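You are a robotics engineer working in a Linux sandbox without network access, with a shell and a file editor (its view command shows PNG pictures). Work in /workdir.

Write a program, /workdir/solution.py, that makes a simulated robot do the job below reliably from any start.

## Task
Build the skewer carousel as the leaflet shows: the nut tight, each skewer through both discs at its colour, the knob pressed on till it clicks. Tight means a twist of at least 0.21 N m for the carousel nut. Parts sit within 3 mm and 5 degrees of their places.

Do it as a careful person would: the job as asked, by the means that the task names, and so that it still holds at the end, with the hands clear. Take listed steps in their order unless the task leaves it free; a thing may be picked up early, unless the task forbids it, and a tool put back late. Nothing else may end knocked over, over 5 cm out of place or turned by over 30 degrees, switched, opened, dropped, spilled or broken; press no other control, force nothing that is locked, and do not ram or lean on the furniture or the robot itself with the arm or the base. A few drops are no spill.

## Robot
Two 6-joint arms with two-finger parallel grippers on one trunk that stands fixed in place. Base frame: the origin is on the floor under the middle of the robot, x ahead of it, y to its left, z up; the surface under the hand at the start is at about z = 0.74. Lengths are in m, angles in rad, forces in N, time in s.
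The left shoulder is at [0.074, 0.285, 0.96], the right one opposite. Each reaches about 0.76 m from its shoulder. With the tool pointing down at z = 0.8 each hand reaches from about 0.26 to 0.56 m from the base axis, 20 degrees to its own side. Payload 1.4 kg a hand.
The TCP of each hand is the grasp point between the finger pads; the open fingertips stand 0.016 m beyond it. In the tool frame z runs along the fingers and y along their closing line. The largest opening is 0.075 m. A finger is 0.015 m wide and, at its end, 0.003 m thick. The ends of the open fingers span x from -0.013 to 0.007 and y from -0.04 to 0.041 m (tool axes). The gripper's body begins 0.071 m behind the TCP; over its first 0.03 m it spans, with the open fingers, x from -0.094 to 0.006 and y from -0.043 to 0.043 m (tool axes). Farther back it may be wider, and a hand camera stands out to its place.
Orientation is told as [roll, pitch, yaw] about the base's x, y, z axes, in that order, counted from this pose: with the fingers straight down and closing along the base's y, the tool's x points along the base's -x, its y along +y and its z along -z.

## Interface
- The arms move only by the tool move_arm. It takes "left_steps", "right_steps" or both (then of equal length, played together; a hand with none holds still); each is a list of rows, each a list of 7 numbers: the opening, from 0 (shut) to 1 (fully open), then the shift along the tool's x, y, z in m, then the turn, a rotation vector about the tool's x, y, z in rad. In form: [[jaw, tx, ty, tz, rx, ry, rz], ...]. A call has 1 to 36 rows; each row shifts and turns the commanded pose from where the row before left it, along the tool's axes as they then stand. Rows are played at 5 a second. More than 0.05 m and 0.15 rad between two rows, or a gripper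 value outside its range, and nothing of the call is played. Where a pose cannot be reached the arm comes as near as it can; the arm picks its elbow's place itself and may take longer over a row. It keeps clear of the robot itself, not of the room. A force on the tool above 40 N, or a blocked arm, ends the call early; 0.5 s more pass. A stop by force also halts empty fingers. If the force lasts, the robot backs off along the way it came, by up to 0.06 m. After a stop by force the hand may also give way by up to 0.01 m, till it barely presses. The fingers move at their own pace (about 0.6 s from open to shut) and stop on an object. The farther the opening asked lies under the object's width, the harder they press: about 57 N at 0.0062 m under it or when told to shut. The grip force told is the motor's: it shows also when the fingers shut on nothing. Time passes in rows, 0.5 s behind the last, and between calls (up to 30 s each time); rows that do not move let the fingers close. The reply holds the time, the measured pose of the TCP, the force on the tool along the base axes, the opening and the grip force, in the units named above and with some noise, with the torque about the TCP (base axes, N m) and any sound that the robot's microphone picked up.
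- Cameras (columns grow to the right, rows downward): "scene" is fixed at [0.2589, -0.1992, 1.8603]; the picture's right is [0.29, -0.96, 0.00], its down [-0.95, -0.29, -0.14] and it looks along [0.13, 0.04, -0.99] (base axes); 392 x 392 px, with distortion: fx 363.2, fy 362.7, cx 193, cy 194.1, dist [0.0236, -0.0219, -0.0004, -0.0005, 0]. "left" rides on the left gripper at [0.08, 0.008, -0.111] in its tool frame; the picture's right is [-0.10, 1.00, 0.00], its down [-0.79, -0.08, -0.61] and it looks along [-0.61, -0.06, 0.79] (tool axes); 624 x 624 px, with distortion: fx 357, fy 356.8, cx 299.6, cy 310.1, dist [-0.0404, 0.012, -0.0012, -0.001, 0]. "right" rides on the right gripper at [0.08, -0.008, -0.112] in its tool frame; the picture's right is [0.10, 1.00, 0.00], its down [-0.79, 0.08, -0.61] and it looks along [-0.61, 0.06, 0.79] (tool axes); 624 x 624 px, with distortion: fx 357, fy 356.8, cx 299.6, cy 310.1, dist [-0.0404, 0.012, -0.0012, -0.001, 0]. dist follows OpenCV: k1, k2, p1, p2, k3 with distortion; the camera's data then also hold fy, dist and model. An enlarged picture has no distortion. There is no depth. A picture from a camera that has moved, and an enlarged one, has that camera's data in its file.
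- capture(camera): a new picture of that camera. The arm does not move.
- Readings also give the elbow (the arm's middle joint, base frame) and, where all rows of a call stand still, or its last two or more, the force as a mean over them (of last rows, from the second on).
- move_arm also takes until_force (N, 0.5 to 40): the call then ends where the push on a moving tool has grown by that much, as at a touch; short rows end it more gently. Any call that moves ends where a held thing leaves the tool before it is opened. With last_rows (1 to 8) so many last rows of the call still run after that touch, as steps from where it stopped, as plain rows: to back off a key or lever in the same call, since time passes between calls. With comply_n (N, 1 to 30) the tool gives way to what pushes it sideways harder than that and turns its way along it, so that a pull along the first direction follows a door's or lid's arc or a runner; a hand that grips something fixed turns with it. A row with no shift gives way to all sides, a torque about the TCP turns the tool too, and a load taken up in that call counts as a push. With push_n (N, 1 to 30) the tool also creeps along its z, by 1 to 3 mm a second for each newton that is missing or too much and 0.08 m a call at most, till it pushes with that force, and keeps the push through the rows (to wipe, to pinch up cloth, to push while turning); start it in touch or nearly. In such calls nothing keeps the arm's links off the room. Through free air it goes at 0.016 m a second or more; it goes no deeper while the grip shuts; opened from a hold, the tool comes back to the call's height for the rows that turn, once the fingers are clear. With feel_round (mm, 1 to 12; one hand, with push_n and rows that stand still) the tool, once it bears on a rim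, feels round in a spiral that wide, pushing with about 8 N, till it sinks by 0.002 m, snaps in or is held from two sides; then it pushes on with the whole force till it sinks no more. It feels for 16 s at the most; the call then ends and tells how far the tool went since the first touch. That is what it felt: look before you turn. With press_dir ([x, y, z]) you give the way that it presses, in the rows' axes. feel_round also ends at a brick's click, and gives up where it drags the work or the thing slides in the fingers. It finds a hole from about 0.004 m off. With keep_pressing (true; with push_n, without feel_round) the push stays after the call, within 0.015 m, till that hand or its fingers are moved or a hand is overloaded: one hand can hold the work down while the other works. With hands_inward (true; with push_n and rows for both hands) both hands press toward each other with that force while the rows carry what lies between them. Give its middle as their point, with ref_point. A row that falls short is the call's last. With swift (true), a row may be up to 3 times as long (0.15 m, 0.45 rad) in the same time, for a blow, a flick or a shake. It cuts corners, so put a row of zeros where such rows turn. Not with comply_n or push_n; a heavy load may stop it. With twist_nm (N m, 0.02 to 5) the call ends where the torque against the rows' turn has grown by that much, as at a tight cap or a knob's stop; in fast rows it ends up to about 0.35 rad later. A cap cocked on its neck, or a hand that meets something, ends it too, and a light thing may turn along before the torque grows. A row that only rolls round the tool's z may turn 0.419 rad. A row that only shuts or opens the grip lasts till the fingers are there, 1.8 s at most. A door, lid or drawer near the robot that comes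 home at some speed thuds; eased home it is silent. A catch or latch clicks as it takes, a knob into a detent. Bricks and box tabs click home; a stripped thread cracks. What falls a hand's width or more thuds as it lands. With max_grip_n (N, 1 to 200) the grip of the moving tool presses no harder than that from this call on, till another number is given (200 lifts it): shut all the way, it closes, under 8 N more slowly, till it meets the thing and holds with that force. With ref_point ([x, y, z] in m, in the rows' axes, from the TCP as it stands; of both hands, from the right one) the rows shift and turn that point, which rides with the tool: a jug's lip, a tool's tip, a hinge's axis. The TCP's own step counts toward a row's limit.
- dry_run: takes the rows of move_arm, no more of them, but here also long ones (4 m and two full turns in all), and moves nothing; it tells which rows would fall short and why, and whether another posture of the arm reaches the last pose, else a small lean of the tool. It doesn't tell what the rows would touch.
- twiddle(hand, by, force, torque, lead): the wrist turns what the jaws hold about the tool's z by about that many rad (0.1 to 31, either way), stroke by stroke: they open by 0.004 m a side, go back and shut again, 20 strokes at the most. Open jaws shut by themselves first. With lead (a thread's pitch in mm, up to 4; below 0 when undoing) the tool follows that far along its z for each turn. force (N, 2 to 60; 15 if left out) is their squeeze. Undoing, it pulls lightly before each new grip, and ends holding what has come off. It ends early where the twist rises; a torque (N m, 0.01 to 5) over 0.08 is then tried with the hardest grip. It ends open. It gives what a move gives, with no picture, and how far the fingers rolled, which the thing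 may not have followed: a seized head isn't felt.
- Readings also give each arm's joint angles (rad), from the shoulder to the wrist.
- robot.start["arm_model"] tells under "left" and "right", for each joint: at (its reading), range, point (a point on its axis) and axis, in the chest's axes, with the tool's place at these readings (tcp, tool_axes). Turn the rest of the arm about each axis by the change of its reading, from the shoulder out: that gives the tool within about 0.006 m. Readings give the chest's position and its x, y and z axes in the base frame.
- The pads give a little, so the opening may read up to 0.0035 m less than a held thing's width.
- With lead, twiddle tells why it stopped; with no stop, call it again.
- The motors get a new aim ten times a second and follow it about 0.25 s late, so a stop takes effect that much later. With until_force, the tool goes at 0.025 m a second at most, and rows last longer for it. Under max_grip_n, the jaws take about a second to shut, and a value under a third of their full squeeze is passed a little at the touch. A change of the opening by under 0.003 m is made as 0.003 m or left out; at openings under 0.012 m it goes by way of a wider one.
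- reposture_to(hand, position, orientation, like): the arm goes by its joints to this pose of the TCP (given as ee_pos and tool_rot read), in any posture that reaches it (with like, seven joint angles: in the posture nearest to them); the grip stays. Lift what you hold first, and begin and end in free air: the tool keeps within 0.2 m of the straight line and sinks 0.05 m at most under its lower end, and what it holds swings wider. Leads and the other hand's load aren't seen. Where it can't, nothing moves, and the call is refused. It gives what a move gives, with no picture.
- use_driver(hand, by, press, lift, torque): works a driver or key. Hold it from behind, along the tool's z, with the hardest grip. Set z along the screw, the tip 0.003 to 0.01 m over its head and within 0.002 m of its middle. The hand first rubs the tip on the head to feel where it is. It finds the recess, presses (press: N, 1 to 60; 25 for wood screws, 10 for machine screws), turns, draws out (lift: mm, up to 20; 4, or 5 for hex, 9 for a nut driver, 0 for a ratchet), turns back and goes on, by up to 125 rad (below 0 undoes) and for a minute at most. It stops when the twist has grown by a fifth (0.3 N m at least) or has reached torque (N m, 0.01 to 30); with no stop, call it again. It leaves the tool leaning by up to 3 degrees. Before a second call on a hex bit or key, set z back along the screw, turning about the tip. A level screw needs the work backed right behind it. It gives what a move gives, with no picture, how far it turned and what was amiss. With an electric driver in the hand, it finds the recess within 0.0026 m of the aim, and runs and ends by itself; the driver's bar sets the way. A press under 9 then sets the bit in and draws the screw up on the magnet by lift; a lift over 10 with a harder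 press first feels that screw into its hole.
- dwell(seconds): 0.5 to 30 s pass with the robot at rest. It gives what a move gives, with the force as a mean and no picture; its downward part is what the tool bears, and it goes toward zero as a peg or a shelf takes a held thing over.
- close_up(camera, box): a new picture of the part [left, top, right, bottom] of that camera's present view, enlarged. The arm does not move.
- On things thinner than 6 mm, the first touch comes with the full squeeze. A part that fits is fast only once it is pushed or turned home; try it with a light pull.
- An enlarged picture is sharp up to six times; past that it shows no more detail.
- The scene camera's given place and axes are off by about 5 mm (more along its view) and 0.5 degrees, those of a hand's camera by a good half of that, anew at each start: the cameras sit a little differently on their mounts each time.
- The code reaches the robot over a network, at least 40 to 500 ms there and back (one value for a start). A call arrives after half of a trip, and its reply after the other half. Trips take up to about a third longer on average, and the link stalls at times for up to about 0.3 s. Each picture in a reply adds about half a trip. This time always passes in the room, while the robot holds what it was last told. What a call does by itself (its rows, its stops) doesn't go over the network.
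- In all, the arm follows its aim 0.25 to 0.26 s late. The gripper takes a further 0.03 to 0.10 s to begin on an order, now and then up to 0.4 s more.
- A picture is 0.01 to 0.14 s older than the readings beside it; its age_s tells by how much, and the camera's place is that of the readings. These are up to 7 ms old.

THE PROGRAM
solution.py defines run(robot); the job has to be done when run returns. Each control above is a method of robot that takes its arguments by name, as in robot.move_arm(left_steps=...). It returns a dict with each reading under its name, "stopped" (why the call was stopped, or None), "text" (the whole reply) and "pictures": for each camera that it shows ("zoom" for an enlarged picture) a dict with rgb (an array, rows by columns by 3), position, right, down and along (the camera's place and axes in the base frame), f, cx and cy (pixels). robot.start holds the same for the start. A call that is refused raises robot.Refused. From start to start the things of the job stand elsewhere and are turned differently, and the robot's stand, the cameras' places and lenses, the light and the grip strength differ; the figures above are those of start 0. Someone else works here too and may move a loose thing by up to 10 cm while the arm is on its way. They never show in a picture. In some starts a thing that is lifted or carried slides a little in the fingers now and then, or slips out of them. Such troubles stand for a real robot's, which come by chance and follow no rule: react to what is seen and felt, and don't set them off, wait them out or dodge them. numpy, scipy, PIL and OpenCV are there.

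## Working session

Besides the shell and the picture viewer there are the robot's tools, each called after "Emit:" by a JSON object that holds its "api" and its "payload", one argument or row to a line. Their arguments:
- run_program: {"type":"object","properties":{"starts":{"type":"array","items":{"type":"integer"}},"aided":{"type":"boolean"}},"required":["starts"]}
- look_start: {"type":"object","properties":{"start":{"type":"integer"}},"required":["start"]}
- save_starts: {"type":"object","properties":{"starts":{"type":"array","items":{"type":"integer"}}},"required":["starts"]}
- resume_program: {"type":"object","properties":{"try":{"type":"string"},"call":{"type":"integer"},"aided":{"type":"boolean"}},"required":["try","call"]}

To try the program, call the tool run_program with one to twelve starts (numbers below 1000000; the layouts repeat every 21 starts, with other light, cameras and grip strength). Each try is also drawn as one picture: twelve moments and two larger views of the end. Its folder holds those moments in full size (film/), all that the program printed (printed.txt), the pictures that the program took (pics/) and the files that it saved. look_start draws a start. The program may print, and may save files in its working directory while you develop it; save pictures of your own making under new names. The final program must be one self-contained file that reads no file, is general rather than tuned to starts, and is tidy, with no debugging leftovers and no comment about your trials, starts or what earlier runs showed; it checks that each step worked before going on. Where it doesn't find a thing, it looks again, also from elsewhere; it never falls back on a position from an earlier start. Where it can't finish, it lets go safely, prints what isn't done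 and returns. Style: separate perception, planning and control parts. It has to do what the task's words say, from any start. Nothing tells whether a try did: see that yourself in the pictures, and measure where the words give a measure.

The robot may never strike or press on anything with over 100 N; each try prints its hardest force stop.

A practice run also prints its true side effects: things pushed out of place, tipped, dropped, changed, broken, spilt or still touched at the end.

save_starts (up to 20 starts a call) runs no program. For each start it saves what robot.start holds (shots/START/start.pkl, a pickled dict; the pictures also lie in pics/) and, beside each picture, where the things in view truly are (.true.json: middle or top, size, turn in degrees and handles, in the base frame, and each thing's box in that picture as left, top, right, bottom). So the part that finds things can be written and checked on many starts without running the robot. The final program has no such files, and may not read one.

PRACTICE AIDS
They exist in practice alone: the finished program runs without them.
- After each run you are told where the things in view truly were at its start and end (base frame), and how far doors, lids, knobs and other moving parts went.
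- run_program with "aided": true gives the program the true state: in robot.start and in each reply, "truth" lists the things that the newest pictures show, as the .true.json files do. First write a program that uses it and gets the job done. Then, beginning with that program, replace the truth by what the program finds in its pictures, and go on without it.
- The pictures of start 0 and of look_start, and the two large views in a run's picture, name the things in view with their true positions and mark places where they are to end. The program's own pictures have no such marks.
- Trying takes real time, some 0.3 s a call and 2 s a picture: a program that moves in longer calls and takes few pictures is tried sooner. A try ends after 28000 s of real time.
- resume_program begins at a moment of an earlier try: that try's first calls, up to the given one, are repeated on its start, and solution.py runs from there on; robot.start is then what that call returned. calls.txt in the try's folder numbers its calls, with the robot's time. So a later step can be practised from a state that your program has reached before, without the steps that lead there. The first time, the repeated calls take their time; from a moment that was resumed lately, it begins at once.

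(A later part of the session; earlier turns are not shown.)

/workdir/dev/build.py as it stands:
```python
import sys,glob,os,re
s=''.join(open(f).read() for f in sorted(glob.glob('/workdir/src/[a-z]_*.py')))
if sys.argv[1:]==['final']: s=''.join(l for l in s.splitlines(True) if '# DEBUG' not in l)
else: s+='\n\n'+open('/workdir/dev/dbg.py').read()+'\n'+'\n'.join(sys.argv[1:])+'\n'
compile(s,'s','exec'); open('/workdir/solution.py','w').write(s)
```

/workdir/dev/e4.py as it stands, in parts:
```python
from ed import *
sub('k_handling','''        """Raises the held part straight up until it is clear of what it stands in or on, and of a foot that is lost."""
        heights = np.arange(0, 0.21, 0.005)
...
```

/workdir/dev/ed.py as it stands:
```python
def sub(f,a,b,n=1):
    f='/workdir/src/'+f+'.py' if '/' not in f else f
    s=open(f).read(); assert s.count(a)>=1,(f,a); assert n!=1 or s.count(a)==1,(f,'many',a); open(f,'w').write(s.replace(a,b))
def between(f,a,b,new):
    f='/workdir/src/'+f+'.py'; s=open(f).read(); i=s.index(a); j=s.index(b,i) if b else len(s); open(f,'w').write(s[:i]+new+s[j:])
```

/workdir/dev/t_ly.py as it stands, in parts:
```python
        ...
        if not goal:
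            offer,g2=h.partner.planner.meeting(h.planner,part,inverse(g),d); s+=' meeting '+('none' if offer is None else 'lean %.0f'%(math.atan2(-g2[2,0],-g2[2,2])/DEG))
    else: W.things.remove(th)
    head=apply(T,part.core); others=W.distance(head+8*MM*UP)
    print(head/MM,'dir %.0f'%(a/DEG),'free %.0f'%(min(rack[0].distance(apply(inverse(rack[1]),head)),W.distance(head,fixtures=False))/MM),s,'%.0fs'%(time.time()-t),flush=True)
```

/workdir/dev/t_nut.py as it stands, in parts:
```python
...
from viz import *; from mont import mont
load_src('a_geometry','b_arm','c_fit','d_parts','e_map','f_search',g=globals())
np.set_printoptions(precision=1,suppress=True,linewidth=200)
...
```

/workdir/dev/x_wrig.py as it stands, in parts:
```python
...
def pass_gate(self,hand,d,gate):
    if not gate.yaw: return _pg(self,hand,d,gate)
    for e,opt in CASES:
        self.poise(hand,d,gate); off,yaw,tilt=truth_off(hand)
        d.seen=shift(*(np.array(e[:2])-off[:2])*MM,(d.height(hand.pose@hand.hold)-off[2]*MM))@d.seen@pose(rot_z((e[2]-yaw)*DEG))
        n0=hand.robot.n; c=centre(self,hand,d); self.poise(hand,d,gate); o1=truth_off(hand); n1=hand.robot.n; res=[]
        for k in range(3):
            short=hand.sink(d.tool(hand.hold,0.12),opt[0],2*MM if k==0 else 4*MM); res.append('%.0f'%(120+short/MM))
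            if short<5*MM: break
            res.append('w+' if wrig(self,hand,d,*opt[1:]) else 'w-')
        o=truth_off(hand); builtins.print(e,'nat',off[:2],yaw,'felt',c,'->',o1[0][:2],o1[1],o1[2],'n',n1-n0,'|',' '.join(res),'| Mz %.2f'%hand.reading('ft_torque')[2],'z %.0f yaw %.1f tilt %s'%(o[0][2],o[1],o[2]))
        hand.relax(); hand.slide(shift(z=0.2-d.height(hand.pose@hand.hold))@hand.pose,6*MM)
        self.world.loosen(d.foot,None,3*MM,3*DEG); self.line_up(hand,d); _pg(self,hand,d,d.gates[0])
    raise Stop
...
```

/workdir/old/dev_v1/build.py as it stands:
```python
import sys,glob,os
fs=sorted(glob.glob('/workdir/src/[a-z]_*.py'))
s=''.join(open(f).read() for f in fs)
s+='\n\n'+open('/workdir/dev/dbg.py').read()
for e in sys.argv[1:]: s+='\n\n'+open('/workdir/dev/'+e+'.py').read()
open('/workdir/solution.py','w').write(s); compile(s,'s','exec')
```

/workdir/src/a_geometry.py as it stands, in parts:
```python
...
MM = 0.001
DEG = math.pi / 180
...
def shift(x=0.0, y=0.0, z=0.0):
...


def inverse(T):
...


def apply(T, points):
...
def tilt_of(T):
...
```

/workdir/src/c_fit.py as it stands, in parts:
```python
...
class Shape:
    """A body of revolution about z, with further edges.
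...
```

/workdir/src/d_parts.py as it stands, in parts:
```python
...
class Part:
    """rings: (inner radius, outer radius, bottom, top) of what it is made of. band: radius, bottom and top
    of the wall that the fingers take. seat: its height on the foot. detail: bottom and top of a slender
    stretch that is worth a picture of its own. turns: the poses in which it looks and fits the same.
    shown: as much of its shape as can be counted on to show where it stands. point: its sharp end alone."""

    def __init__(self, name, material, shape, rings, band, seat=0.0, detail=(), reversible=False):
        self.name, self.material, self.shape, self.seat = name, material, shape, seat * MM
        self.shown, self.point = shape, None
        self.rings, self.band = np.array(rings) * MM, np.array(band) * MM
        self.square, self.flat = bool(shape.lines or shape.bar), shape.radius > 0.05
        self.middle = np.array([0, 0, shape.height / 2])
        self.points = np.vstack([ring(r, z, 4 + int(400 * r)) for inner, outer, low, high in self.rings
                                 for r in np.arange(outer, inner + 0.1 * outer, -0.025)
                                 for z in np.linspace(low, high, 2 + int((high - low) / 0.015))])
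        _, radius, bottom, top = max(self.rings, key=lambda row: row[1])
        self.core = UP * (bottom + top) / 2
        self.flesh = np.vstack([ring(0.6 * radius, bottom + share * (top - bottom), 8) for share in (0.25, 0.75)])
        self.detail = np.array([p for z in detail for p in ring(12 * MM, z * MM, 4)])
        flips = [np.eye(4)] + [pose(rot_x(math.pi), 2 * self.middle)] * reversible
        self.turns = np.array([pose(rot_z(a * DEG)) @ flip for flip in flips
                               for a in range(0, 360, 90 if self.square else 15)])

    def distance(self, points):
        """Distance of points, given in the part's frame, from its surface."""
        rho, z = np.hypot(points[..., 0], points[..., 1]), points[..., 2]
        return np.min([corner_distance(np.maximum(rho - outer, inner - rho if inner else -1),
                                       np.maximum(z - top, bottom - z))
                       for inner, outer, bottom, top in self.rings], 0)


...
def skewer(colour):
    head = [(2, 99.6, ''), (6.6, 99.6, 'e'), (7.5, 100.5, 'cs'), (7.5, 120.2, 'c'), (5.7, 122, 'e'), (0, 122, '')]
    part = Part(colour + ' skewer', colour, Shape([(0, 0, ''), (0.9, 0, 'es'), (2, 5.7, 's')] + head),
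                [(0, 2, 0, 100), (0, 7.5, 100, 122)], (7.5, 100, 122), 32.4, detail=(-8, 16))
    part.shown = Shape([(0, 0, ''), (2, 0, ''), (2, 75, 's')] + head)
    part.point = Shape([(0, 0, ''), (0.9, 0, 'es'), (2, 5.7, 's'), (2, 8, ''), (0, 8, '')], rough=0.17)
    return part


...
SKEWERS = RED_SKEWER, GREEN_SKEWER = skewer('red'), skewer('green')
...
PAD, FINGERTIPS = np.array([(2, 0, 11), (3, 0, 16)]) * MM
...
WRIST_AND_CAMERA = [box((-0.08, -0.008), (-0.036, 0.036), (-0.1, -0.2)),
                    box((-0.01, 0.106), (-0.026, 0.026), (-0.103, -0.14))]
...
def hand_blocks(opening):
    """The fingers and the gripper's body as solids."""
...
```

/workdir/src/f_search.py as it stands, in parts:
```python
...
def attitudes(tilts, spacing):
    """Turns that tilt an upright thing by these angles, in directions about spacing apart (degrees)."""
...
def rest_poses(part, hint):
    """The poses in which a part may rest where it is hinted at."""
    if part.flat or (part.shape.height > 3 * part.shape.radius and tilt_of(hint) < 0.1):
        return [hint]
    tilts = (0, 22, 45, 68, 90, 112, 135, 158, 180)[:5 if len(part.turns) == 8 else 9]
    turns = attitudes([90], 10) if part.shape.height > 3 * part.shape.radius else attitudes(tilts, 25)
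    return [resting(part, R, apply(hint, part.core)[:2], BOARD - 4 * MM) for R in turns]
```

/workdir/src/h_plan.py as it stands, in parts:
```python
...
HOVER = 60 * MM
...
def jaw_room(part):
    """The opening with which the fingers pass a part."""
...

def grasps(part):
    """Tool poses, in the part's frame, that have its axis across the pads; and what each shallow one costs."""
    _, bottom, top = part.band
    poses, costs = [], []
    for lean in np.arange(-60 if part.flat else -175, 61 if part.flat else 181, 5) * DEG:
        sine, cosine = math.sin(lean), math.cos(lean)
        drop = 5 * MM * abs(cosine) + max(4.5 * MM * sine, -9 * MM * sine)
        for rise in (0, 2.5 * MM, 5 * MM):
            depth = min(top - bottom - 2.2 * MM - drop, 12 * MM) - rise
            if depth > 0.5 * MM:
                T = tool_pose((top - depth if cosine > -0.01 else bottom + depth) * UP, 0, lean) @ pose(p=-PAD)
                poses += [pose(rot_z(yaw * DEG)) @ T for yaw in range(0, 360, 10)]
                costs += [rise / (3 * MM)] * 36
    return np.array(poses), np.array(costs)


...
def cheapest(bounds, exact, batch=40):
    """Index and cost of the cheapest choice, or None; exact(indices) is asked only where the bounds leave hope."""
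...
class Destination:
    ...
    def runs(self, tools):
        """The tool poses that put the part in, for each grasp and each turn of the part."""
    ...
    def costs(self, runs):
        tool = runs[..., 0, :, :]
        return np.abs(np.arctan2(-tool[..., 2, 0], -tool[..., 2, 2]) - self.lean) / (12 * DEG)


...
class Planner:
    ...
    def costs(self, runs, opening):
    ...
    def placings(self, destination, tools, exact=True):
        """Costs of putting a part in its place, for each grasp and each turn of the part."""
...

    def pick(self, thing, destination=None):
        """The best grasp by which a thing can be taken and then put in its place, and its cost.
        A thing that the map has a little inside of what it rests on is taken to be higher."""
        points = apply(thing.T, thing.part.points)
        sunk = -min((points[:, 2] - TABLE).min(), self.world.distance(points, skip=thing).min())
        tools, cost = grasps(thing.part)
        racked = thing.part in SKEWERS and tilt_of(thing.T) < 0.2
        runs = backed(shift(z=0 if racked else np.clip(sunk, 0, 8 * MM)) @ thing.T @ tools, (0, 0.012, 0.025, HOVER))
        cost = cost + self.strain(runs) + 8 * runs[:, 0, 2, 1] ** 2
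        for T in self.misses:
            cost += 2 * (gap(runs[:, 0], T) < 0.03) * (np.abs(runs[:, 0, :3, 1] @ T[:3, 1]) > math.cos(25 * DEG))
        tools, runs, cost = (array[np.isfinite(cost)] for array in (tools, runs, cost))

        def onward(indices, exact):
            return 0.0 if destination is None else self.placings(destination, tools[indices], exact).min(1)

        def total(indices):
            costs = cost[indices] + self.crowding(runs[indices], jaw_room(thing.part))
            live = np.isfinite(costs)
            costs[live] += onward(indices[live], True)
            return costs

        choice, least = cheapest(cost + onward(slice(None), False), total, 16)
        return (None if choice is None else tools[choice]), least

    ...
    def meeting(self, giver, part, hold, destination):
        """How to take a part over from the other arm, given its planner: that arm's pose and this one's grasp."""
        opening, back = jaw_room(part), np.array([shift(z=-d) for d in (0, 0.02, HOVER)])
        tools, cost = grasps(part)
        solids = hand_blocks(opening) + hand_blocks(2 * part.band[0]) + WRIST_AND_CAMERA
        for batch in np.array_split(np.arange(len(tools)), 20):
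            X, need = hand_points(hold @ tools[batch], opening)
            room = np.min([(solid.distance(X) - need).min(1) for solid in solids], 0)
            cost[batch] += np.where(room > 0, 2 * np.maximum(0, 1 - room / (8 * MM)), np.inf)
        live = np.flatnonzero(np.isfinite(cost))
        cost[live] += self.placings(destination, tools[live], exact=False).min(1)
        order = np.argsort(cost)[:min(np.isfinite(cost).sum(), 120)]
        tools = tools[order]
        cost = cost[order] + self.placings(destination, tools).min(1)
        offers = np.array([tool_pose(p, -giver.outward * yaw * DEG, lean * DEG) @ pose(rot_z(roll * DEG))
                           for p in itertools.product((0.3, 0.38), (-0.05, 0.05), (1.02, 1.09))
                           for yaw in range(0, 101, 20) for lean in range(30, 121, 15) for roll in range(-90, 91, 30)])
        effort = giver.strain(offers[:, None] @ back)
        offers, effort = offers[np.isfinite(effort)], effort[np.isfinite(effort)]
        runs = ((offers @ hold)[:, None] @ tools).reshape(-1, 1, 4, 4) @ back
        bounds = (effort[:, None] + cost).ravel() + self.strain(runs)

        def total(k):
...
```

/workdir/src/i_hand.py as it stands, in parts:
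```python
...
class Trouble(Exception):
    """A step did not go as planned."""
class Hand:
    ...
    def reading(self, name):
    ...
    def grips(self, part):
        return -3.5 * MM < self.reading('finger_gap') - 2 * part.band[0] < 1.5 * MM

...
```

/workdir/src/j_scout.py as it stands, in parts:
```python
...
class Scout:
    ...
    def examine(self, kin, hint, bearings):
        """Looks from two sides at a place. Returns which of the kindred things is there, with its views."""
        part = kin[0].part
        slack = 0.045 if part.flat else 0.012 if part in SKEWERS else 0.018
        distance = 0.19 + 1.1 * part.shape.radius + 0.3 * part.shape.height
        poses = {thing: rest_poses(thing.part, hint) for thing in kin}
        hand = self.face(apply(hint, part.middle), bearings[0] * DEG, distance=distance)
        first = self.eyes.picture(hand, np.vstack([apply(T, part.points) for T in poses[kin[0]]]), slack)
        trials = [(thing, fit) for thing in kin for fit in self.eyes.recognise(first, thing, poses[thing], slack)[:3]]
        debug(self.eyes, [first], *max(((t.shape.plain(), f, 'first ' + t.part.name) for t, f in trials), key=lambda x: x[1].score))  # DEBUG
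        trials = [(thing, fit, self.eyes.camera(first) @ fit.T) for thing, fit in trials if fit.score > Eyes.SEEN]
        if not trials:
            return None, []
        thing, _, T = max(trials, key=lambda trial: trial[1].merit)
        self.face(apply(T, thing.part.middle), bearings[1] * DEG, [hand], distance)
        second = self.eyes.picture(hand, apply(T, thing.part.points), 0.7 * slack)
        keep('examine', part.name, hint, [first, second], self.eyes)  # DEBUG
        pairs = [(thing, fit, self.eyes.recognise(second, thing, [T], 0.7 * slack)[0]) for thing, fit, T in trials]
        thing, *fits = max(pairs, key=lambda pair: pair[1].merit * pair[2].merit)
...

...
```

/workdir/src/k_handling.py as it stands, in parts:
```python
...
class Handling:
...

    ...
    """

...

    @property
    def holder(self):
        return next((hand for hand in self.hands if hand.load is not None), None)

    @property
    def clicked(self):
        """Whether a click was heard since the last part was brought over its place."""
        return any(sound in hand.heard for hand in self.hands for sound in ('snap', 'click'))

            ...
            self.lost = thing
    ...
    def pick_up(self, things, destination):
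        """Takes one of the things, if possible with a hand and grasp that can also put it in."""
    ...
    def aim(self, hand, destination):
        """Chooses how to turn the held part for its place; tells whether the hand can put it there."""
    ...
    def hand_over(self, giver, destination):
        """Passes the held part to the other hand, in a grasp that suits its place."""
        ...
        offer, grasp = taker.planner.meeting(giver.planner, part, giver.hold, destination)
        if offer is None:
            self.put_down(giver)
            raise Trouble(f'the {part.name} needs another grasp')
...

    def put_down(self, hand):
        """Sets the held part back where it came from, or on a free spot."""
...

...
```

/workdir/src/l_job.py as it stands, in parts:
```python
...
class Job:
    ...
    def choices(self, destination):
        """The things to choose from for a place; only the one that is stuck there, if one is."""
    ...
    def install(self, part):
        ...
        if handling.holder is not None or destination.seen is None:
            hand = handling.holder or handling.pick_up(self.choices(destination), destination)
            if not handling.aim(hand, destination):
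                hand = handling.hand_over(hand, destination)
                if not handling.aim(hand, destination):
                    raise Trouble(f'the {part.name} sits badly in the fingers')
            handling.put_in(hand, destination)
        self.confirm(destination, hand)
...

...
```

```bash
cd /workdir; sed -i 's/,flush=True)$/)/' dev/t_ly.py; (python3 dev/t_ly.py 053_start48 13 14 > /tmp/a.txt 2>&1 & python3 dev/t_ly.py 053_start42 17 14 > /tmp/b.txt 2>&1; wait); cat /tmp/a.txt /tmp/b.txt
```

```text
rack [ 465.5 -248.6  748. ] 3.057922473071878 [158.9  22.   42. ] foot [366.1  95.4 740. ]
[ 469.1 -113.5  756.1] dir 52 free 113 right direct len cost 5.7 lean 85 1s
[ 552.  -307.6  748.1] dir 163 free 42 none 1s
[ 436.4 -337.6  748.1] dir 94 free 65 right direct len cost 12.5 lean -65 1s
[ 604.  -181.2  756.1] dir 195 free 38 right direct len cost 11.9 lean -60 1s
[ 363.7 -107.6  756.1] dir 186 free 109 right direct  cost 7.4 lean -35 0s
[ 502.6 -165.6  756.1] dir 221 free 59 right INDIRECT  cost 0.5 lean -85 meeting none 3s
[ 334.2 -206.2  756.1] dir 307 free 27 left INDIRECT  cost 0.4 lean 140 meeting none 2s
[ 393.5 -146.6  756.1] dir 183 free 84 right direct  cost 7.4 lean -35 0s
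[ 556.2 -341.2  748.1] dir 29 free 75 right INDIRECT  cost 0.4 lean 95 meeting none 2s
[ 573.9 -135.6  756.1] dir 170 free 45 right direct  cost 7.5 lean -40 1s
[ 317.6 -204.9  756.1] dir 259 free 30 right direct  cost 12.1 lean -70 1s
[ 557.  -109.5  756.1] dir 54 free 63 right INDIRECT  cost 0.5 lean 105 meeting none 3s
[ 322.9 -196.6  756.1] dir 331 free 38 right INDIRECT  cost 0.7 lean 105 meeting none 3s
[ 334.3 -151.   756.1] dir 59 free 83 right direct  cost 5.2 lean 75 1s
rack [ 449.2 -442.4  748. ] -178.36349044885736 [159.6  22.   42. ] foot [367.7 -37.8 740. ]
[ 452.7 -307.2  756.1] dir 52 free 113 right direct len cost 5.7 lean 75 1s
[ 535.7 -501.4  748.1] dir 163 free 39 right direct len cost 10.8 lean -60 1s
[ 420.1 -531.3  748.1] dir 94 free 66 right direct  cost 7.9 lean -45 0s
[ 382.3 -544.2  748.1] dir 349 free 78 right direct  cost 5.7 lean 75 0s
[ 334.  -405.3  756.1] dir 280 free 18 right INDIRECT  cost 1.1 lean 125 meeting none 2s
[ 574.4 -580.5  748.1] dir 190 free 120 right direct  cost 7.3 lean -40 0s
[ 317.9 -400.   756.1] dir 307 free 24 right INDIRECT  cost 0.8 lean 130 meeting none 2s
[ 377.2 -340.4  756.1] dir 183 free 82 right direct  cost 7.2 lean -35 0s
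[ 539.9 -535.   748.1] dir 29 free 73 right INDIRECT  cost 0.7 lean 110 meeting none 2s
[ 557.6 -329.4  756.1] dir 170 free 88 right direct  cost 7.1 lean -40 0s
[ 301.3 -398.7  756.1] dir 259 free 26 right INDIRECT  cost 1.1 lean -90 meeting none 2s
[ 540.7 -303.3  756.1] dir 54 free 114 right INDIRECT  cost 0.5 lean 90 meeting none 3s
[ 306.5 -390.3  756.1] dir 331 free 34 right INDIRECT len cost 0.4 lean 110 meeting none 3s
[ 318.  -344.7  756.1] dir 59 free 79 right direct  cost 5.6 lean 75 1s
```

```bash
cd /workdir; grep -h "^pick .* skewer" runs/*/log.txt | sed 's/.*lean \(-\?[0-9]*\).*/\1/' | sort -n | uniq -c | tr '\n' ';'; echo; grep -B3 -A1 "Trouble" runs/0[3-5]*/log.txt | grep -v FORCED | grep -i "Trouble.*\(left the\|slid\|lost\|no longer\|not seen in\)" | cut -c1-220; ls runs | wc -l; grep -l "HANDOVER" runs/*/log.txt; ls runs/053_start42
```

```text
    131 30;      7 35;      5 40;      3 45;      1 85;
runs/038_start67/log.txt:Trouble at "put the black disc on": stopped in row 1 (left hand): the held thing left the tool; the commanded pose is now the measured one
runs/038_start67/log.txt:Trouble at "put the brass collar on": stopped in row 4 (left hand): the held thing left the tool; the commanded pose is now the measured one
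runs/043_start34/log.txt:Trouble at "put the long spacer on": stopped in row 4 (left hand): the held thing left the tool; the commanded pose is now the measured one
runs/053_start55/log.txt:Trouble at "put the long spacer on": stopped in row 1 (left hand): the held thing left the tool; the commanded pose is now the measured one
87
runs/031_start3/log.txt
runs/032_start67/log.txt
runs/033_start43/log.txt
runs/042_start24/log.txt
calls.txt
cp_1.pkl
cp_10.pkl
cp_11.pkl
cp_12.pkl
cp_13.pkl
cp_14.pkl
cp_15.pkl
cp_16.pkl
cp_17.pkl
cp_2.pkl
cp_3.pkl
cp_4.pkl
cp_5.pkl
cp_6.pkl
cp_7.pkl
cp_8.pkl
cp_9.pkl
dbg
film
film.png
glances.pkl
keep
log.txt
pics
printed.txt
solution.py
```

```bash
cd /workdir; for f in 038_start67 043_start34 053_start55; do echo == $f; grep -B5 -A1 "Trouble.*stopped in row" runs/$f/log.txt | cut -c1-200; done; grep -h "slid " runs/0[3-5]*/log.txt | cut -c1-200 | head -40
```

```text
== 038_start67
    c308 l sink off [-0.6  0.1  0.4] rot 0.3 F [ 1.  -0.3  3. ] Mz 0.01 gap 45.6
    c309 l shut off [-0.1 -0.2  0.1] rot 0.3 F [-2.4  2.2  4.9] Mz -0.05 gap 30.9
  [91 c311 l] load black disc 0.83 tilt 1.3 err [-6.4 -0.6 17.4] yaw 4.7 true tilt 1 change [0.8 0.6 0.6] [0.3 0.  0.1]
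   TEXT call 312 stopped in row 1 (left hand): the held thing left the tool; the commanded pose is now the measured one
    c312 l travel off [ -41.1  229.1 -174.9] rot 55.8 F [-0.1 -0.1 -2.1] Mz -0.02 gap 0.0 STOP
Trouble at "put the black disc on": stopped in row 1 (left hand): the held thing left the tool; the commanded pose is now the measured one
   at call 312 travel < put_in < install < attempt
--
  [103 c364 l] look brass collar 0.79 tilt 0.7 err [-8.4  0.6 -1.1] yaw 0.6 true tilt 0
  [104 c366 l] look brass collar 0.75 tilt 0.7 err [-8.4  0.2 -1.1] yaw 0.5 true tilt 0
    c368 l sink off [ 0.4  0.3 -0.2] rot 0.2 F [-0.8 -0.7  2.9] Mz 0.00 gap 50.2
    c369 l shut off [0.8 0.4 0. ] rot 0.3 F [-2.  -0.4  1.5] Mz -0.01 gap 34.7
   TEXT call 370 stopped in row 4 (left hand): the held thing left the tool; the commanded pose is now the measured one
Trouble at "put the brass collar on": stopped in row 4 (left hand): the held thing left the tool; the commanded pose is now the measured one
   at call 370 glide < lift < pick_up < install < attempt
== 043_start34
  [83 c223 l] look long spacer 0.82 tilt 0.7 err [ 5.8 -5.4 -3.3] yaw -0.6 true tilt 0 change [ 0.  -0.9 -0.9] [-0.1  0.3 -0.1]
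  [84 c225 l] look long spacer 0.83 tilt 0.7 err [ 6.1 -5.1 -2.8] yaw -0.5 true tilt 0 change [ 0.3 -0.2 -0.1] [-0.   0.2  0.1]
    c228 l sink off [ 0.5 -0.1  0.1] rot 0.1 F [0.4 0.5 1.5] Mz 0.02 gap 42.0
    c229 l shut off [ 0.8  0.4 -0.7] rot 0.4 F [-0.9  0.4  3.6] Mz -0.02 gap 26.9
   TEXT call 230 stopped in row 4 (left hand): the held thing left the tool; the commanded pose is now the measured one
Trouble at "put the long spacer on": stopped in row 4 (left hand): the held thing left the tool; the commanded pose is now the measured one
   at call 230 glide < lift < pick_up < install < attempt
== 053_start55
  [85 c277 l] look long spacer 0.84 tilt 0.7 err [ 5.  -5.4 -3.5] yaw -0.4 true tilt 0 change [-0.3  0.   0.1] [-0.1  0.   0.2]
    c280 l sink off [-0.7 -0.8 -0.6] rot 0.3 F [ 1.7 -0.1  1.1] Mz -0.01 gap 41.9
    c282 l shut off [ 0.4  0.3 -0.7] rot 0.3 F [1.3 0.3 0.9] Mz 0.04 gap 26.9
FORCED DROP long spacer h 48 [-9.   9.2]
   TEXT call 284 stopped in row 1 (left hand): the held thing left the tool; the commanded pose is now the measured one
Trouble at "put the long spacer on": stopped in row 1 (left hand): the held thing left the tool; the commanded pose is now the measured one
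   at call 284 glide < lift < pick_up < install < attempt
  [84 c229 l] slid silver disc 0.78 tilt 0.9 err [ 0.7 -7.7  0.3] yaw -1.5 true tilt 1 change [ 0.3 -0.  -6. ] [ 0.5 -0.1  0.6]
  [70 c170 l] slid short spacer 0.93 tilt 1.0 err [-11.8  11.2  -1.6] yaw 1.8 true tilt 0 change [0.6 0.4 1.6] [-0.2  0.   0.1]
  [177 c751 r] slid green skewer 0.74 tilt 6.2 err [-4.4  1.  -0.2] yaw 30.9 true tilt 5 change [-7.5 -6.2  0.4] [-3.2  3.8 -0. ]
  [88 c269 l] slid silver disc 0.80 tilt 0.6 err [0.8 1.2 2.6] yaw 0.2 true tilt 0 change [ 3.7 -3.5 -0.7] [ -8.7 -11.1  -5. ]
  [70 c177 l] slid short spacer 0.91 tilt 1.2 err [-12.6  13.   -0.2] yaw 1.4 true tilt 0 change [1.1 0.9 1.4] [-0.1  0.   0.4]
  [86 c251 l] slid long spacer 0.90 tilt 1.0 err [ 4.8 11.   0.4] yaw 1.1 true tilt 1 change [ 0.1  0.1 -3.7] [0.4 0.4 0.8]
  [100 c338 l] slid brass collar 0.81 tilt 0.8 err [ 4.1 11.8 -0.4] yaw 1.3 true tilt 1 change [-0.4  0.3 -1.7] [-1.1 -0.9  3.8]
  [84 c249 l] slid long spacer 0.62 tilt 90.2 err [-6.9  1.1 -1.2] yaw -9.3 true tilt 90 change [ 0.1  2.5 -0. ] [-0.2 -0.8  1.9]
  [192 c876 r] slid knob 0.86 tilt 0.8 at [ 531.5 -300.9  784.4] change [0.6 0.3 2.1] [0.2 0.1 0.1]
  [173 c581 l] slid drip pan 0.62 tilt 8.1 err [-9.6 -7.   0.8] yaw 1.6 true tilt 8 change [-4.7  3.5  0.6] [ 4.2  5.2 -0.8]
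  [113 c411 r] slid nut 0.66 tilt 1.0 err [12.   3.8 -2.5] yaw -25.5 true tilt 0 change [1.9 0.4 2.6] [ 1.  -1.1 -0.1]
  [79 c216 l] slid silver disc 0.69 tilt 1.2 err [-4.6  5.4  0.2] yaw 1.2 true tilt 1 change [ 0.6 -0.9 -4.2] [-1.3 -0.6 -2.2]
  [71 c261 l] slid drip pan 0.60 tilt 6.0 err [-1.2  4.5  0.2] yaw 3.4 true tilt 6 change [-2.8  1.9  0. ] [ 2.5  3.6 -0. ]
  [72 c335 l] slid drip pan 0.64 tilt 5.3 err [-0.6  5.7  1.3] yaw 5.8 true tilt 5 change [-3.9  3.8  1.7] [ 1.9  2.2 -0.1]
  [75 c399 l] slid drip pan 0.16 tilt 13.6 err [ 12.1 -12.3  -7. ] yaw 21.1 true tilt 20 change [ 2.   1.3 -1.3] [4.1 2.3 0.4]
  [76 c409 l] slid drip pan 0.18 tilt 9.1 err [12.  -5.6  1.7] yaw 23.3 true tilt 24 change [ 2.9  4.8 11. ] [-17.9  -9.2   1.2]
  [203 c827 r] slid knob 0.82 tilt 0.2 at [ 606.9 -314.   788.5] change [1.1 0.1 3.2] [-0.  0. -0.]
  [11 c210 l] slid drip pan 0.63 tilt 0.9 err [-2.1  1.7  2. ] yaw 1.9 true tilt 1 change [ 0.4 -0.3 -0.2] [-3.5 -3.7 -0. ]
  [19 c302 l] slid drip pan 0.61 tilt 1.2 err [0.4 1.7 1. ] yaw 4.1 true tilt 1 change [ 1.  -0.8 -0.2] [-3.9 -4.7 -0.3]
  [9 c212 l] slid drip pan 0.65 tilt 1.7 err [-1.9  0.3  2.6] yaw 5.3 true tilt 1 change [ 1.3 -0.8 -0.3] [-5.1 -6.1 -0.2]
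  [17 c363 l] slid drip pan 0.63 tilt 1.2 err [ 1.6 -0.7  2.4] yaw 5.6 true tilt 1 change [ 1.5 -1.3 -0.3] [-4.1 -5.  -0.5]
  [242 c1110 r] slid knob 0.80 tilt 0.9 at [ 631.8 -142.   770.3] change [0.1 0.5 2.3] [ 0.1 -0.6 -0.4]
  [71 c200 l] slid short spacer 0.88 tilt 1.3 err [-17.1  10.    1.9] yaw 1.3 true tilt 0 change [1.6 0.3 1.7] [-0.  -0.1 -0. ]
  [123 c428 r] slid nut 0.70 tilt 1.5 err [-9.2 -2.2 -4.1] yaw -11.8 true tilt 0 change [4.1 1.1 2.5] [ 0.2 -1.6 -0.2]
  [117 c432 r] slid nut 0.70 tilt 0.9 err [ 1.9 -5.9 -2.2] yaw 9.8 true tilt 1 change [2.5 0.3 3.3] [-0.  -0.5 -0. ]
```

```bash
cd /workdir/dev; python3 - <<'E'
from ed import *
sub('d_parts',"""    shown: as much of its shape as can be counted on to show where it stands. point: its sharp end alone.\"\"\"""",
"""    shown: as much of its shape as can be counted on to show where it stands. point: its sharp end alone.
    stem: a second band, for holding it while the other hand takes the first.\"\"\"""")
sub('d_parts',"        self.shown, self.point = shape, None\n","        self.shown, self.point, self.stem = shape, None, None\n")
sub('d_parts',"    part.shown = Shape([(0, 0, ''), (2, 0, ''), (2, 75, 's')] + head)\n","    part.stem = np.array([2, 48, 72]) * MM\n    part.shown = Shape([(0, 0, ''), (2, 0, ''), (2, 75, 's')] + head)\n")
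sub('d_parts',"""    def distance(self, points):
        \"\"\"Distance of points, given in the part's frame""","""    @property
    def widths(self):
        \"\"\"The openings at which the fingers can hold it.\"\"\"
        return [2 * band[0] for band in (self.band, self.stem) if band is not None]

    def distance(self, points):
        \"\"\"Distance of points, given in the part's frame""")
sub('i_hand',"        return -3.5 * MM < self.reading('finger_gap') - 2 * part.band[0] < 1.5 * MM","        return any(-3 * MM < self.reading('finger_gap') - width < 1.5 * MM for width in part.widths)")
sub('h_plan','''def grasps(part):
    """Tool poses, in the part's frame, that have its axis across the pads; and what each shallow one costs."""
    _, bottom, top = part.band
''','''def grasps(part, by_stem=False):
    """Tool poses, in the part's frame, that have its axis across the pads; and what each shallow one costs."""
    _, bottom, top = part.stem if by_stem else part.band
''')
sub('h_plan','''        """How to take a part over from the other arm, given its planner: that arm's pose and this one's grasp."""
        opening, back = jaw_room(part), np.array([shift(z=-d) for d in (0, 0.02, HOVER)])
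        tools, cost = grasps(part)
        solids = hand_blocks(opening) + hand_blocks(2 * part.band[0]) + WRIST_AND_CAMERA
''','''        """How to take a part over from the other arm, given its planner: that arm's pose and this one's grasp.
        Without a destination the part is taken by its stem."""
        opening, back = jaw_room(part), np.array([shift(z=-d) for d in (0, 0.02, HOVER)])
        tools, cost = grasps(part, by_stem=destination is None)
        solids = [block for width in [opening] + part.widths for block in hand_blocks(width)] + WRIST_AND_CAMERA
''')
sub('h_plan','''        live = np.flatnonzero(np.isfinite(cost))
        cost[live] += self.placings(destination, tools[live], exact=False).min(1)
        order = np.argsort(cost)[:min(np.isfinite(cost).sum(), 120)]
        tools = tools[order]
        cost = cost[order] + self.placings(destination, tools).min(1)
''','''        if destination is None:
            cost += 10 * tools[:, 2, 2] ** 2
        live = np.flatnonzero(np.isfinite(cost))
        order = live[np.argsort(cost[live] + self.onward(destination, tools[live], False))[:120]]
        tools, cost = tools[order], cost[order] + self.onward(destination, tools[order], True)
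''')
sub('h_plan','''        def onward(indices, exact):
            return 0.0 if destination is None else self.placings(destination, tools[indices], exact).min(1)

''','')
sub('h_plan',"costs[live] += onward(indices[live], True)","costs[live] += self.onward(destination, tools[indices[live]], True)")
sub('h_plan',"cheapest(cost + onward(slice(None), False), total, 16)","cheapest(cost + self.onward(destination, tools, False), total, 16)")
sub('h_plan','''    def pick(self, thing, destination=None):''','''    def onward(self, destination, tools, exact):
        """For each grasp, the least cost of going on to the destination, if there is one."""
        return 0.0 if destination is None else self.placings(destination, tools, exact).min(1)

    def pick(self, thing, destination=None):''')
sub('h_plan','''        tool = runs[..., 0, :, :]
        return np.abs(np.arctan2(-tool[..., 2, 0], -tool[..., 2, 2]) - self.lean) / (12 * DEG)
''','''        """How badly the fingers lean in each run; infinite where the camera would not see a skewer's point."""
        tool = runs[..., 0, :, :]
        off = np.abs(np.arctan2(-tool[..., 2, 0], -tool[..., 2, 2]) - self.lean)
        return np.where((off > 32 * DEG) & (self.part in SKEWERS), np.inf, off / (12 * DEG))
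''')
sub('k_handling','''        if offer is None:
            self.put_down(giver)''','''        if offer is None and part.stem is not None:
            offer, grasp = taker.planner.meeting(giver.planner, part, giver.hold, None)
        if offer is None:
            self.put_down(giver)''')
sub('k_handling','''    def put_down(self, hand):''','''    def make_ready(self, hand, destination):
        """Passes the held part from hand to hand until one of them can put it in, and returns that one."""
        for _ in range(3):
            if self.aim(hand, destination):
                return hand
            hand = self.hand_over(hand, destination)
        raise Trouble(f'the {hand.load.name} sits badly in the fingers')

    def put_down(self, hand):''')
sub('l_job','''            hand = handling.holder or handling.pick_up(self.choices(destination), destination)
            if not handling.aim(hand, destination):
                hand = handling.hand_over(hand, destination)
                if not handling.aim(hand, destination):
                    raise Trouble(f'the {part.name} sits badly in the fingers')
''','''            hand = handling.holder or handling.pick_up(self.choices(destination), destination)
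            hand = handling.make_ready(hand, destination)
''')
sub('f_search','''    turns = attitudes([90], 10) if part.shape.height > 3 * part.shape.radius else attitudes(tilts, 25)
''','''    turns = attitudes([90], 10) if part.shape.height > 3 * part.shape.radius else attitudes(tilts, 25)
    turns += attitudes([60, 75, 105, 120, 135], 15) * (part in SKEWERS)
''')
sub('j_scout',"slack = 0.045 if part.flat else 0.012 if part in SKEWERS else 0.018","slack = 0.045 if part.flat else 0.012 if part in SKEWERS and tilt_of(hint) < 0.1 else 0.018")
E
cd ..; python3 dev/build.py; python3 - <<'E'
import re
s=open('/workdir/dev/t_ly.py').read()
s=s.replace("""            offer,g2=h.partner.planner.meeting(h.planner,part,inverse(g),d); s+=' meeting '+('none' if offer is None else 'lean %.0f'%(math.atan2(-g2[2,0],-g2[2,2])/DEG))""",
"""          for k in range(3):
            offer,g2=h.partner.planner.meeting(h.planner,part,inverse(g),d); fin=offer is not None
            if not fin: offer,g2=h.partner.planner.meeting(h.planner,part,inverse(g),None)
            s+=' | '+('none' if offer is None else '%s lean %.0f z %.0f'%('HEAD' if fin else 'stem',math.atan2(-g2[2,0],-g2[2,2])/DEG,apply(g2,PAD)[2]/MM))
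            if fin or offer is None: break
            g,h=g2,h.partner""")
open('/workdir/dev/t_ly.py','w').write(s)
E
(python3 dev/t_ly.py 053_start48 13 14 > /tmp/a.txt 2>&1 & python3 dev/t_ly.py 053_start42 17 14 > /tmp/b.txt 2>&1; wait); cat /tmp/a.txt /tmp/b.txt; grep -h " shut " runs/05*/log.txt runs/04*/log.txt | sed 's/.*gap \([0-9.]*\).*/\1/' | sort -n | uniq -c | awk '{printf "%s:%s ",$2,$1}'
```

```text
rack [ 465.5 -248.6  748. ] 3.057922473071878 [158.9  22.   42. ] foot [366.1  95.4 740. ]
[ 469.1 -113.5  756.1] dir 52 free 113 right INDIRECT  cost 1.4 lean 90 | stem lean 90 z 60 | HEAD lean 30 z 110 7s
[ 552.  -307.6  748.1] dir 163 free 42 none 1s
[ 436.4 -337.6  748.1] dir 94 free 65 right INDIRECT  cost 0.8 lean -95 | stem lean -90 z 60 | HEAD lean 30 z 110 7s
[ 604.  -181.2  756.1] dir 195 free 38 right INDIRECT len cost 1.6 lean -65 | stem lean -90 z 60 | HEAD lean 30 z 110 8s
[ 363.7 -107.6  756.1] dir 186 free 109 left direct len cost 6.4 lean 60 1s
[ 502.6 -165.6  756.1] dir 221 free 59 right INDIRECT  cost 0.5 lean -85 | stem lean -90 z 60 | HEAD lean 30 z 110 10s
[ 334.2 -206.2  756.1] dir 307 free 27 left INDIRECT  cost 0.4 lean 140 | stem lean -90 z 60 | HEAD lean 30 z 110 9s
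[ 393.5 -146.6  756.1] dir 183 free 84 left direct len cost 7.0 lean 60 1s
[ 556.2 -341.2  748.1] dir 29 free 75 right INDIRECT  cost 0.4 lean 95 | stem lean 90 z 60 | HEAD lean 30 z 110 7s
[ 573.9 -135.6  756.1] dir 170 free 45 right INDIRECT  cost 0.5 lean -65 | stem lean -90 z 60 | HEAD lean 30 z 110 8s
[ 317.6 -204.9  756.1] dir 259 free 30 right INDIRECT  cost 0.6 lean -85 | stem lean -90 z 60 | HEAD lean 30 z 110 9s
[ 557.  -109.5  756.1] dir 54 free 63 right INDIRECT  cost 0.5 lean 105 | stem lean 95 z 60 | HEAD lean 30 z 110 8s
[ 322.9 -196.6  756.1] dir 331 free 38 right INDIRECT  cost 0.7 lean 105 | stem lean 95 z 60 | HEAD lean 30 z 110 8s
[ 334.3 -151.   756.1] dir 59 free 83 right direct len cost 4.3 lean 60 1s
rack [ 449.2 -442.4  748. ] -178.36349044885736 [159.6  22.   42. ] foot [367.7 -37.8 740. ]
[ 452.7 -307.2  756.1] dir 52 free 113 right INDIRECT  cost 1.5 lean 90 | stem lean 90 z 60 | HEAD lean 30 z 110 9s
[ 535.7 -501.4  748.1] dir 163 free 39 right INDIRECT  cost 0.5 lean -75 | stem lean -90 z 60 | HEAD lean 30 z 110 8s
[ 420.1 -531.3  748.1] dir 94 free 66 right INDIRECT  cost 0.5 lean -85 | stem lean -90 z 60 | HEAD lean 30 z 110 9s
[ 382.3 -544.2  748.1] dir 349 free 78 right INDIRECT  cost 0.4 lean 90 | stem lean 90 z 60 | HEAD lean 30 z 110 8s
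[ 334.  -405.3  756.1] dir 280 free 18 right INDIRECT  cost 1.1 lean 125 | stem lean 90 z 60 | HEAD lean 30 z 110 9s
[ 574.4 -580.5  748.1] dir 190 free 120 right INDIRECT  cost 0.6 lean -50 | stem lean -90 z 60 | HEAD lean 30 z 110 10s
[ 317.9 -400.   756.1] dir 307 free 24 right INDIRECT  cost 0.8 lean 130 | stem lean 90 z 60 | HEAD lean 30 z 110 9s
[ 377.2 -340.4  756.1] dir 183 free 82 right INDIRECT  cost 0.3 lean -85 | stem lean -90 z 60 | HEAD lean 30 z 110 9s
[ 539.9 -535.   748.1] dir 29 free 73 right INDIRECT  cost 0.7 lean 110 | stem lean 90 z 60 | HEAD lean 30 z 110 9s
[ 557.6 -329.4  756.1] dir 170 free 88 right INDIRECT  cost 0.4 lean -75 | stem lean -90 z 60 | HEAD lean 30 z 110 8s
[ 301.3 -398.7  756.1] dir 259 free 26 right INDIRECT  cost 1.1 lean -90 | stem lean -90 z 60 | HEAD lean 30 z 110 9s
[ 540.7 -303.3  756.1] dir 54 free 114 right INDIRECT  cost 0.5 lean 90 | stem lean 90 z 60 | HEAD lean 30 z 110 8s
[ 306.5 -390.3  756.1] dir 331 free 34 right INDIRECT len cost 0.4 lean 110 | stem lean 90 z 60 | HEAD lean 30 z 110 8s
[ 318.  -344.7  756.1] dir 59 free 79 right direct len cost 4.0 lean 60 1s
13.3:4 13.4:14 13.5:18 13.6:6 13.7:45 26.7:1 26.8:4 26.9:10 27.0:2 28.3:2 28.4:6 28.5:9 28.6:4 28.8:3 28.9:2 30.0:1 30.2:3 30.4:4 30.6:1 30.8:5 30.9:2 31.0:16 31.1:6 31.2:9 31.3:3 31.4:6 31.5:1 34.6:4 34.7:5 34.8:4 34.9:3 
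```

```bash
cd /workdir; sed -i 's/any(-3 \* MM < self.reading/any(-3.5 * MM < self.reading/' src/i_hand.py; for s in 42 48 54 55; do echo $s; grep "^DONE\|FORCED DROP" runs/053_start$s/log.txt | tail -5; done
cat >> dev/dbg.py <<'E'
E
cat dev/build.py
```

```text
42
DONE 14 put red skewer 4 in call 748 t=1350 real 845
DONE 15 put green skewer 1 in call 791 t=1403 real 874
DONE 16 put green skewer 2 in call 839 t=1463 real 920
FORCED DROP green skewer h 72 [ 3.1 13. ]
DONE 17 put green skewer 3 in call 902 t=1543 real 982
48
DONE 10 find the holes call 553 t=1136 real 734
FORCED DROP red skewer h 67 [3.5 3. ]
DONE 11 put red skewer 1 in call 615 t=1216 real 772
DONE 12 put red skewer 2 in call 653 t=1272 real 800
DONE 13 put red skewer 3 in call 699 t=1330 real 832
54
DONE 10 find the holes call 583 t=1126 real 757
DONE 11 put red skewer 1 in call 628 t=1176 real 785
FORCED DROP red skewer h 78 [-7.  11.8]
DONE 12 put red skewer 2 in call 693 t=1248 real 820
DONE 13 put red skewer 3 in call 737 t=1299 real 850
55
DONE 10 find the holes call 608 t=1219 real 756
FORCED DROP red skewer h 55 [-13.1 -14.7]
DONE 11 put red skewer 1 in call 674 t=1307 real 795
FORCED DROP red skewer h 48 [-6.9  3.4]
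DONE 12 put red skewer 2 in call 737 t=1393 real 835
import sys,glob,os,re
s=''.join(open(f).read() for f in sorted(glob.glob('/workdir/src/[a-z]_*.py')))
if sys.argv[1:]==['final']: s=''.join(l for l in s.splitlines(True) if '# DEBUG' not in l)
else: s+='\n\n'+open('/workdir/dev/dbg.py').read()+'\n'+'\n'.join(sys.argv[1:])+'\n'
compile(s,'s','exec'); open('/workdir/solution.py','w').write(s)
```

```bash
cd /workdir; python3 dev/build.py "RESUME=('053_start48',13)" "STOP_AT=14" "MAX_FAILS=4"
```

```text
(no output)
```

Emit:
{"api": "resume_program", "payload": {
  "try": "053_start48",
  "call": 699,
  "aided": true
}}

```text
start 48: the program ran to its end; ended at 1424 s after 50 calls; force stops 0; side effects: none; picture: runs/054_start48/film.png
truly, at the start (base frame, m): carousel foot middle [0.512, 0.146, 0.835], turned -85.0 degrees; drip pan middle [0.394, -0.108, 0.758], turned -88.0 degrees; short spacer middle [0.427, 0.551, 0.756], turned 27.0 degrees; silver skewer disc middle [0.564, 0.384, 0.758], turned -85.0 degrees; long spacer middle [0.621, 0.53, 0.778], turned -178.0 degrees; black skewer disc middle [0.394, 0.388, 0.758], turned 11.0 degrees; brass collar middle [0.371, 0.531, 0.755], turned -9.0 degrees; red skewer middle [0.337, -0.257, 0.809], turned -88.0 degrees; green skewer middle [0.409, -0.254, 0.809], turned -88.0 degrees; red skewer middle [0.373, -0.256, 0.809], turned -88.0 degrees; green skewer middle [0.517, -0.25, 0.809], turned -88.0 degrees; red skewer middle [0.445, -0.253, 0.809], turned -88.0 degrees; green skewer middle [0.553, -0.248, 0.809], turned -88.0 degrees; red skewer middle [0.481, -0.251, 0.809], turned -88.0 degrees; green skewer middle [0.589, -0.247, 0.809], turned -88.0 degrees; carousel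 nut middle [0.595, -0.091, 0.755], turned 69.0 degrees
truly, at the end (base frame, m): carousel foot middle [0.37, 0.089, 0.835], turned -85.0 degrees; drip pan middle [0.37, 0.088, 0.762], turned -84.0 degrees; silver skewer disc middle [0.37, 0.089, 0.798], turned -175.0 degrees; long spacer middle [0.37, 0.089, 0.838], turned 95.0 degrees; black skewer disc middle [0.37, 0.089, 0.878], turned 4.0 degrees; brass collar middle [0.37, 0.089, 0.895], turned -85.0 degrees; red skewer middle [0.426, 0.093, 0.833], turned -82.0 degrees; green skewer middle [0.409, -0.254, 0.809], turned -88.0 degrees; red skewer middle [0.384, -0.215, 0.753], turned -91.0 degrees; green skewer middle [0.517, -0.25, 0.809], turned -88.0 degrees; red skewer middle [0.373, 0.032, 0.833], turned -53.0 degrees; green skewer middle [0.553, -0.248, 0.809], turned -88.0 degrees; red skewer middle [0.367, 0.144, 0.833], turned -37.0 degrees; green skewer middle [0.589, -0.247, 0.809], turned -88.0 degrees; carousel nut middle [0.37, 0.089, 0.909], turned 68.0 degrees; lifting knob middle [0.635, -0.134, 0.752], turned -38.0 degrees
steps done 13 fails 4 calls 749 real 572 cpu 23 MB 272
```

```bash
cd /workdir; cut -c1-190 runs/054_start48/log.txt | head -70
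```

```text
    c701 r travel off [ 0.7  0.8 -0.1] rot 0.5 F [3.6 1.5 1.3] Mz 0.01 gap 28.5
    c703 r travel off [ 0.7 -0.7  0.5] rot 0.6 F [-6.1 -0.2 -1.8] Mz -0.01 gap 28.5
    c705 r travel off [-1.  -1.2 -0.8] rot 0.4 F [3.3 0.9 0.1] Mz -0.04 gap 28.5
    c707 r travel off [-0.5  0.9 -0.8] rot 0.4 F [-3.6 -1.1 -0.8] Mz 0.06 gap 28.5
  [1 c708 r] first red skewer 0.67 tilt 88.3 err [ 1.4  4.5 -6. ] yaw -0.2 true tilt 87
    c709 r travel off [ 0.1 -1.2 -0.4] rot 0.4 F [0.4 0.1 0.7] Mz -0.07 gap 28.5
   pairs red skewer 88 0.67 0.66 | red skewer 88 0.62 0.65 | red skewer 104 0.52 0.16
   believe low 2 hue 1.00 apart 2.4 1.2
  [2 c710 r] found red skewer 0.67 tilt 87.8 err [ 2.1  4.4 -7.8] yaw -0.2 true tilt 87
  [3 c710 r] found red skewer 0.67 tilt 88.3 err [ 1.6  4.8 -3.6] yaw 1.3 true tilt 87
Trouble at "put red skewer 4 in": no hand can take the red skewer
   at call 710 pick_up < install < attempt
    c714 r travel off [-0.6 -0.4  0.3] rot 0.3 F [2.3 0.3 0.9] Mz 0.08 gap 28.5
    c716 r travel off [ 0.5 -1.   0.2] rot 0.5 F [2.4 1.5 1.6] Mz 0.02 gap 28.5
    c718 r travel off [ 0.4 -0.3 -0.6] rot 0.5 F [-0.3  0.6  0.9] Mz -0.03 gap 28.5
    c720 r travel off [0.3 1.  0.7] rot 0.3 F [-4.7 -1.7 -1.4] Mz 0.03 gap 28.5
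  [4 c721 r] first red skewer 0.71 tilt 88.3 err [ 1.6  3.6 -5.2] yaw -0.4 true tilt 87
    c722 r travel off [ 0.7 -0.5  0.1] rot 0.5 F [2.3 1.3 0.9] Mz -0.04 gap 28.5
   pairs red skewer 88 0.71 0.68 | red skewer 104 0.63 0.10 | red skewer 89 0.59 0.67
   believe low 2 hue 1.00 apart 1.2 1.5
  [5 c723 r] found red skewer 0.72 tilt 88.0 err [ 2.2  3.3 -6.7] yaw -0.4 true tilt 87
  [6 c723 r] found red skewer 0.68 tilt 88.2 err [ 1.9  4.5 -4.1] yaw 1.5 true tilt 87
Trouble at "put red skewer 4 in": no hand can take the red skewer
   at call 723 pick_up < install < attempt
    c727 r travel off [-1.  -0.2 -0.9] rot 0.3 F [ 2.5 -0.2  1.3] Mz 0.04 gap 28.5
    c729 r travel off [-0.3 -0.4 -0.6] rot 0.2 F [-1.6  0.6 -1.1] Mz -0.02 gap 28.5
    c731 r travel off [ 1.  -1.1 -1.3] rot 0.6 F [-1.7 -0.1 -1.9] Mz -0.06 gap 28.5
    c733 r travel off [-0.5  1.   0.9] rot 0.7 F [0.  0.7 1.6] Mz 0.00 gap 28.5
  [7 c734 r] first red skewer 0.66 tilt 88.0 err [ 2.   3.8 -5.7] yaw -0.7 true tilt 87
    c735 r travel off [ 0.7 -1.  -0.3] rot 0.6 F [-0.4 -0.3 -1. ] Mz 0.00 gap 28.5
   pairs red skewer 87 0.66 0.71 | red skewer 88 0.56 0.68 | red skewer 103 0.53 0.19
   believe low 2 hue 1.00 apart 1.4 1.3
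  [8 c736 r] found red skewer 0.66 tilt 87.5 err [ 2.8  3.8 -7.7] yaw -0.7 true tilt 87
  [9 c736 r] found red skewer 0.70 tilt 88.0 err [ 2.2  5.2 -4.3] yaw 1.1 true tilt 87
Trouble at "put red skewer 4 in": no hand can take the red skewer
   at call 736 pick_up < install < attempt
    c740 r travel off [ 0.9 -0.5 -0.6] rot 0.5 F [-1.  -1.3 -0.6] Mz 0.04 gap 28.5
    c742 r travel off [ 0.4 -0.4 -0.7] rot 0.6 F [2.  1.2 0.9] Mz -0.01 gap 28.5
    c744 r travel off [ 1.3 -0.5 -1. ] rot 0.5 F [-2.4 -0.3 -0.4] Mz -0.05 gap 28.5
    c746 r travel off [ 0.9 -0.3  0.4] rot 0.3 F [-2.3 -1.1 -0.5] Mz 0.06 gap 28.5
  [10 c747 r] first red skewer 0.74 tilt 88.3 err [ 2.   3.5 -6.2] yaw -0.2 true tilt 87
    c748 r travel off [ 0.1 -1.5 -0.1] rot 0.5 F [1.7 0.4 0.7] Mz -0.03 gap 28.5
   pairs red skewer 88 0.74 0.67 | red skewer 104 0.62 0.11 | red skewer 89 0.64 0.64
   believe low 1 hue 1.00 apart 1.3 1.6
  [11 c749 r] found red skewer 0.74 tilt 87.9 err [ 2.4  3.2 -7.6] yaw -0.2 true tilt 87
  [12 c749 r] found red skewer 0.67 tilt 88.0 err [ 2.   4.7 -4.5] yaw 1.8 true tilt 87
Trouble at "put red skewer 4 in": no hand can take the red skewer
   at call 749 pick_up < install < attempt
STOPPED
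```

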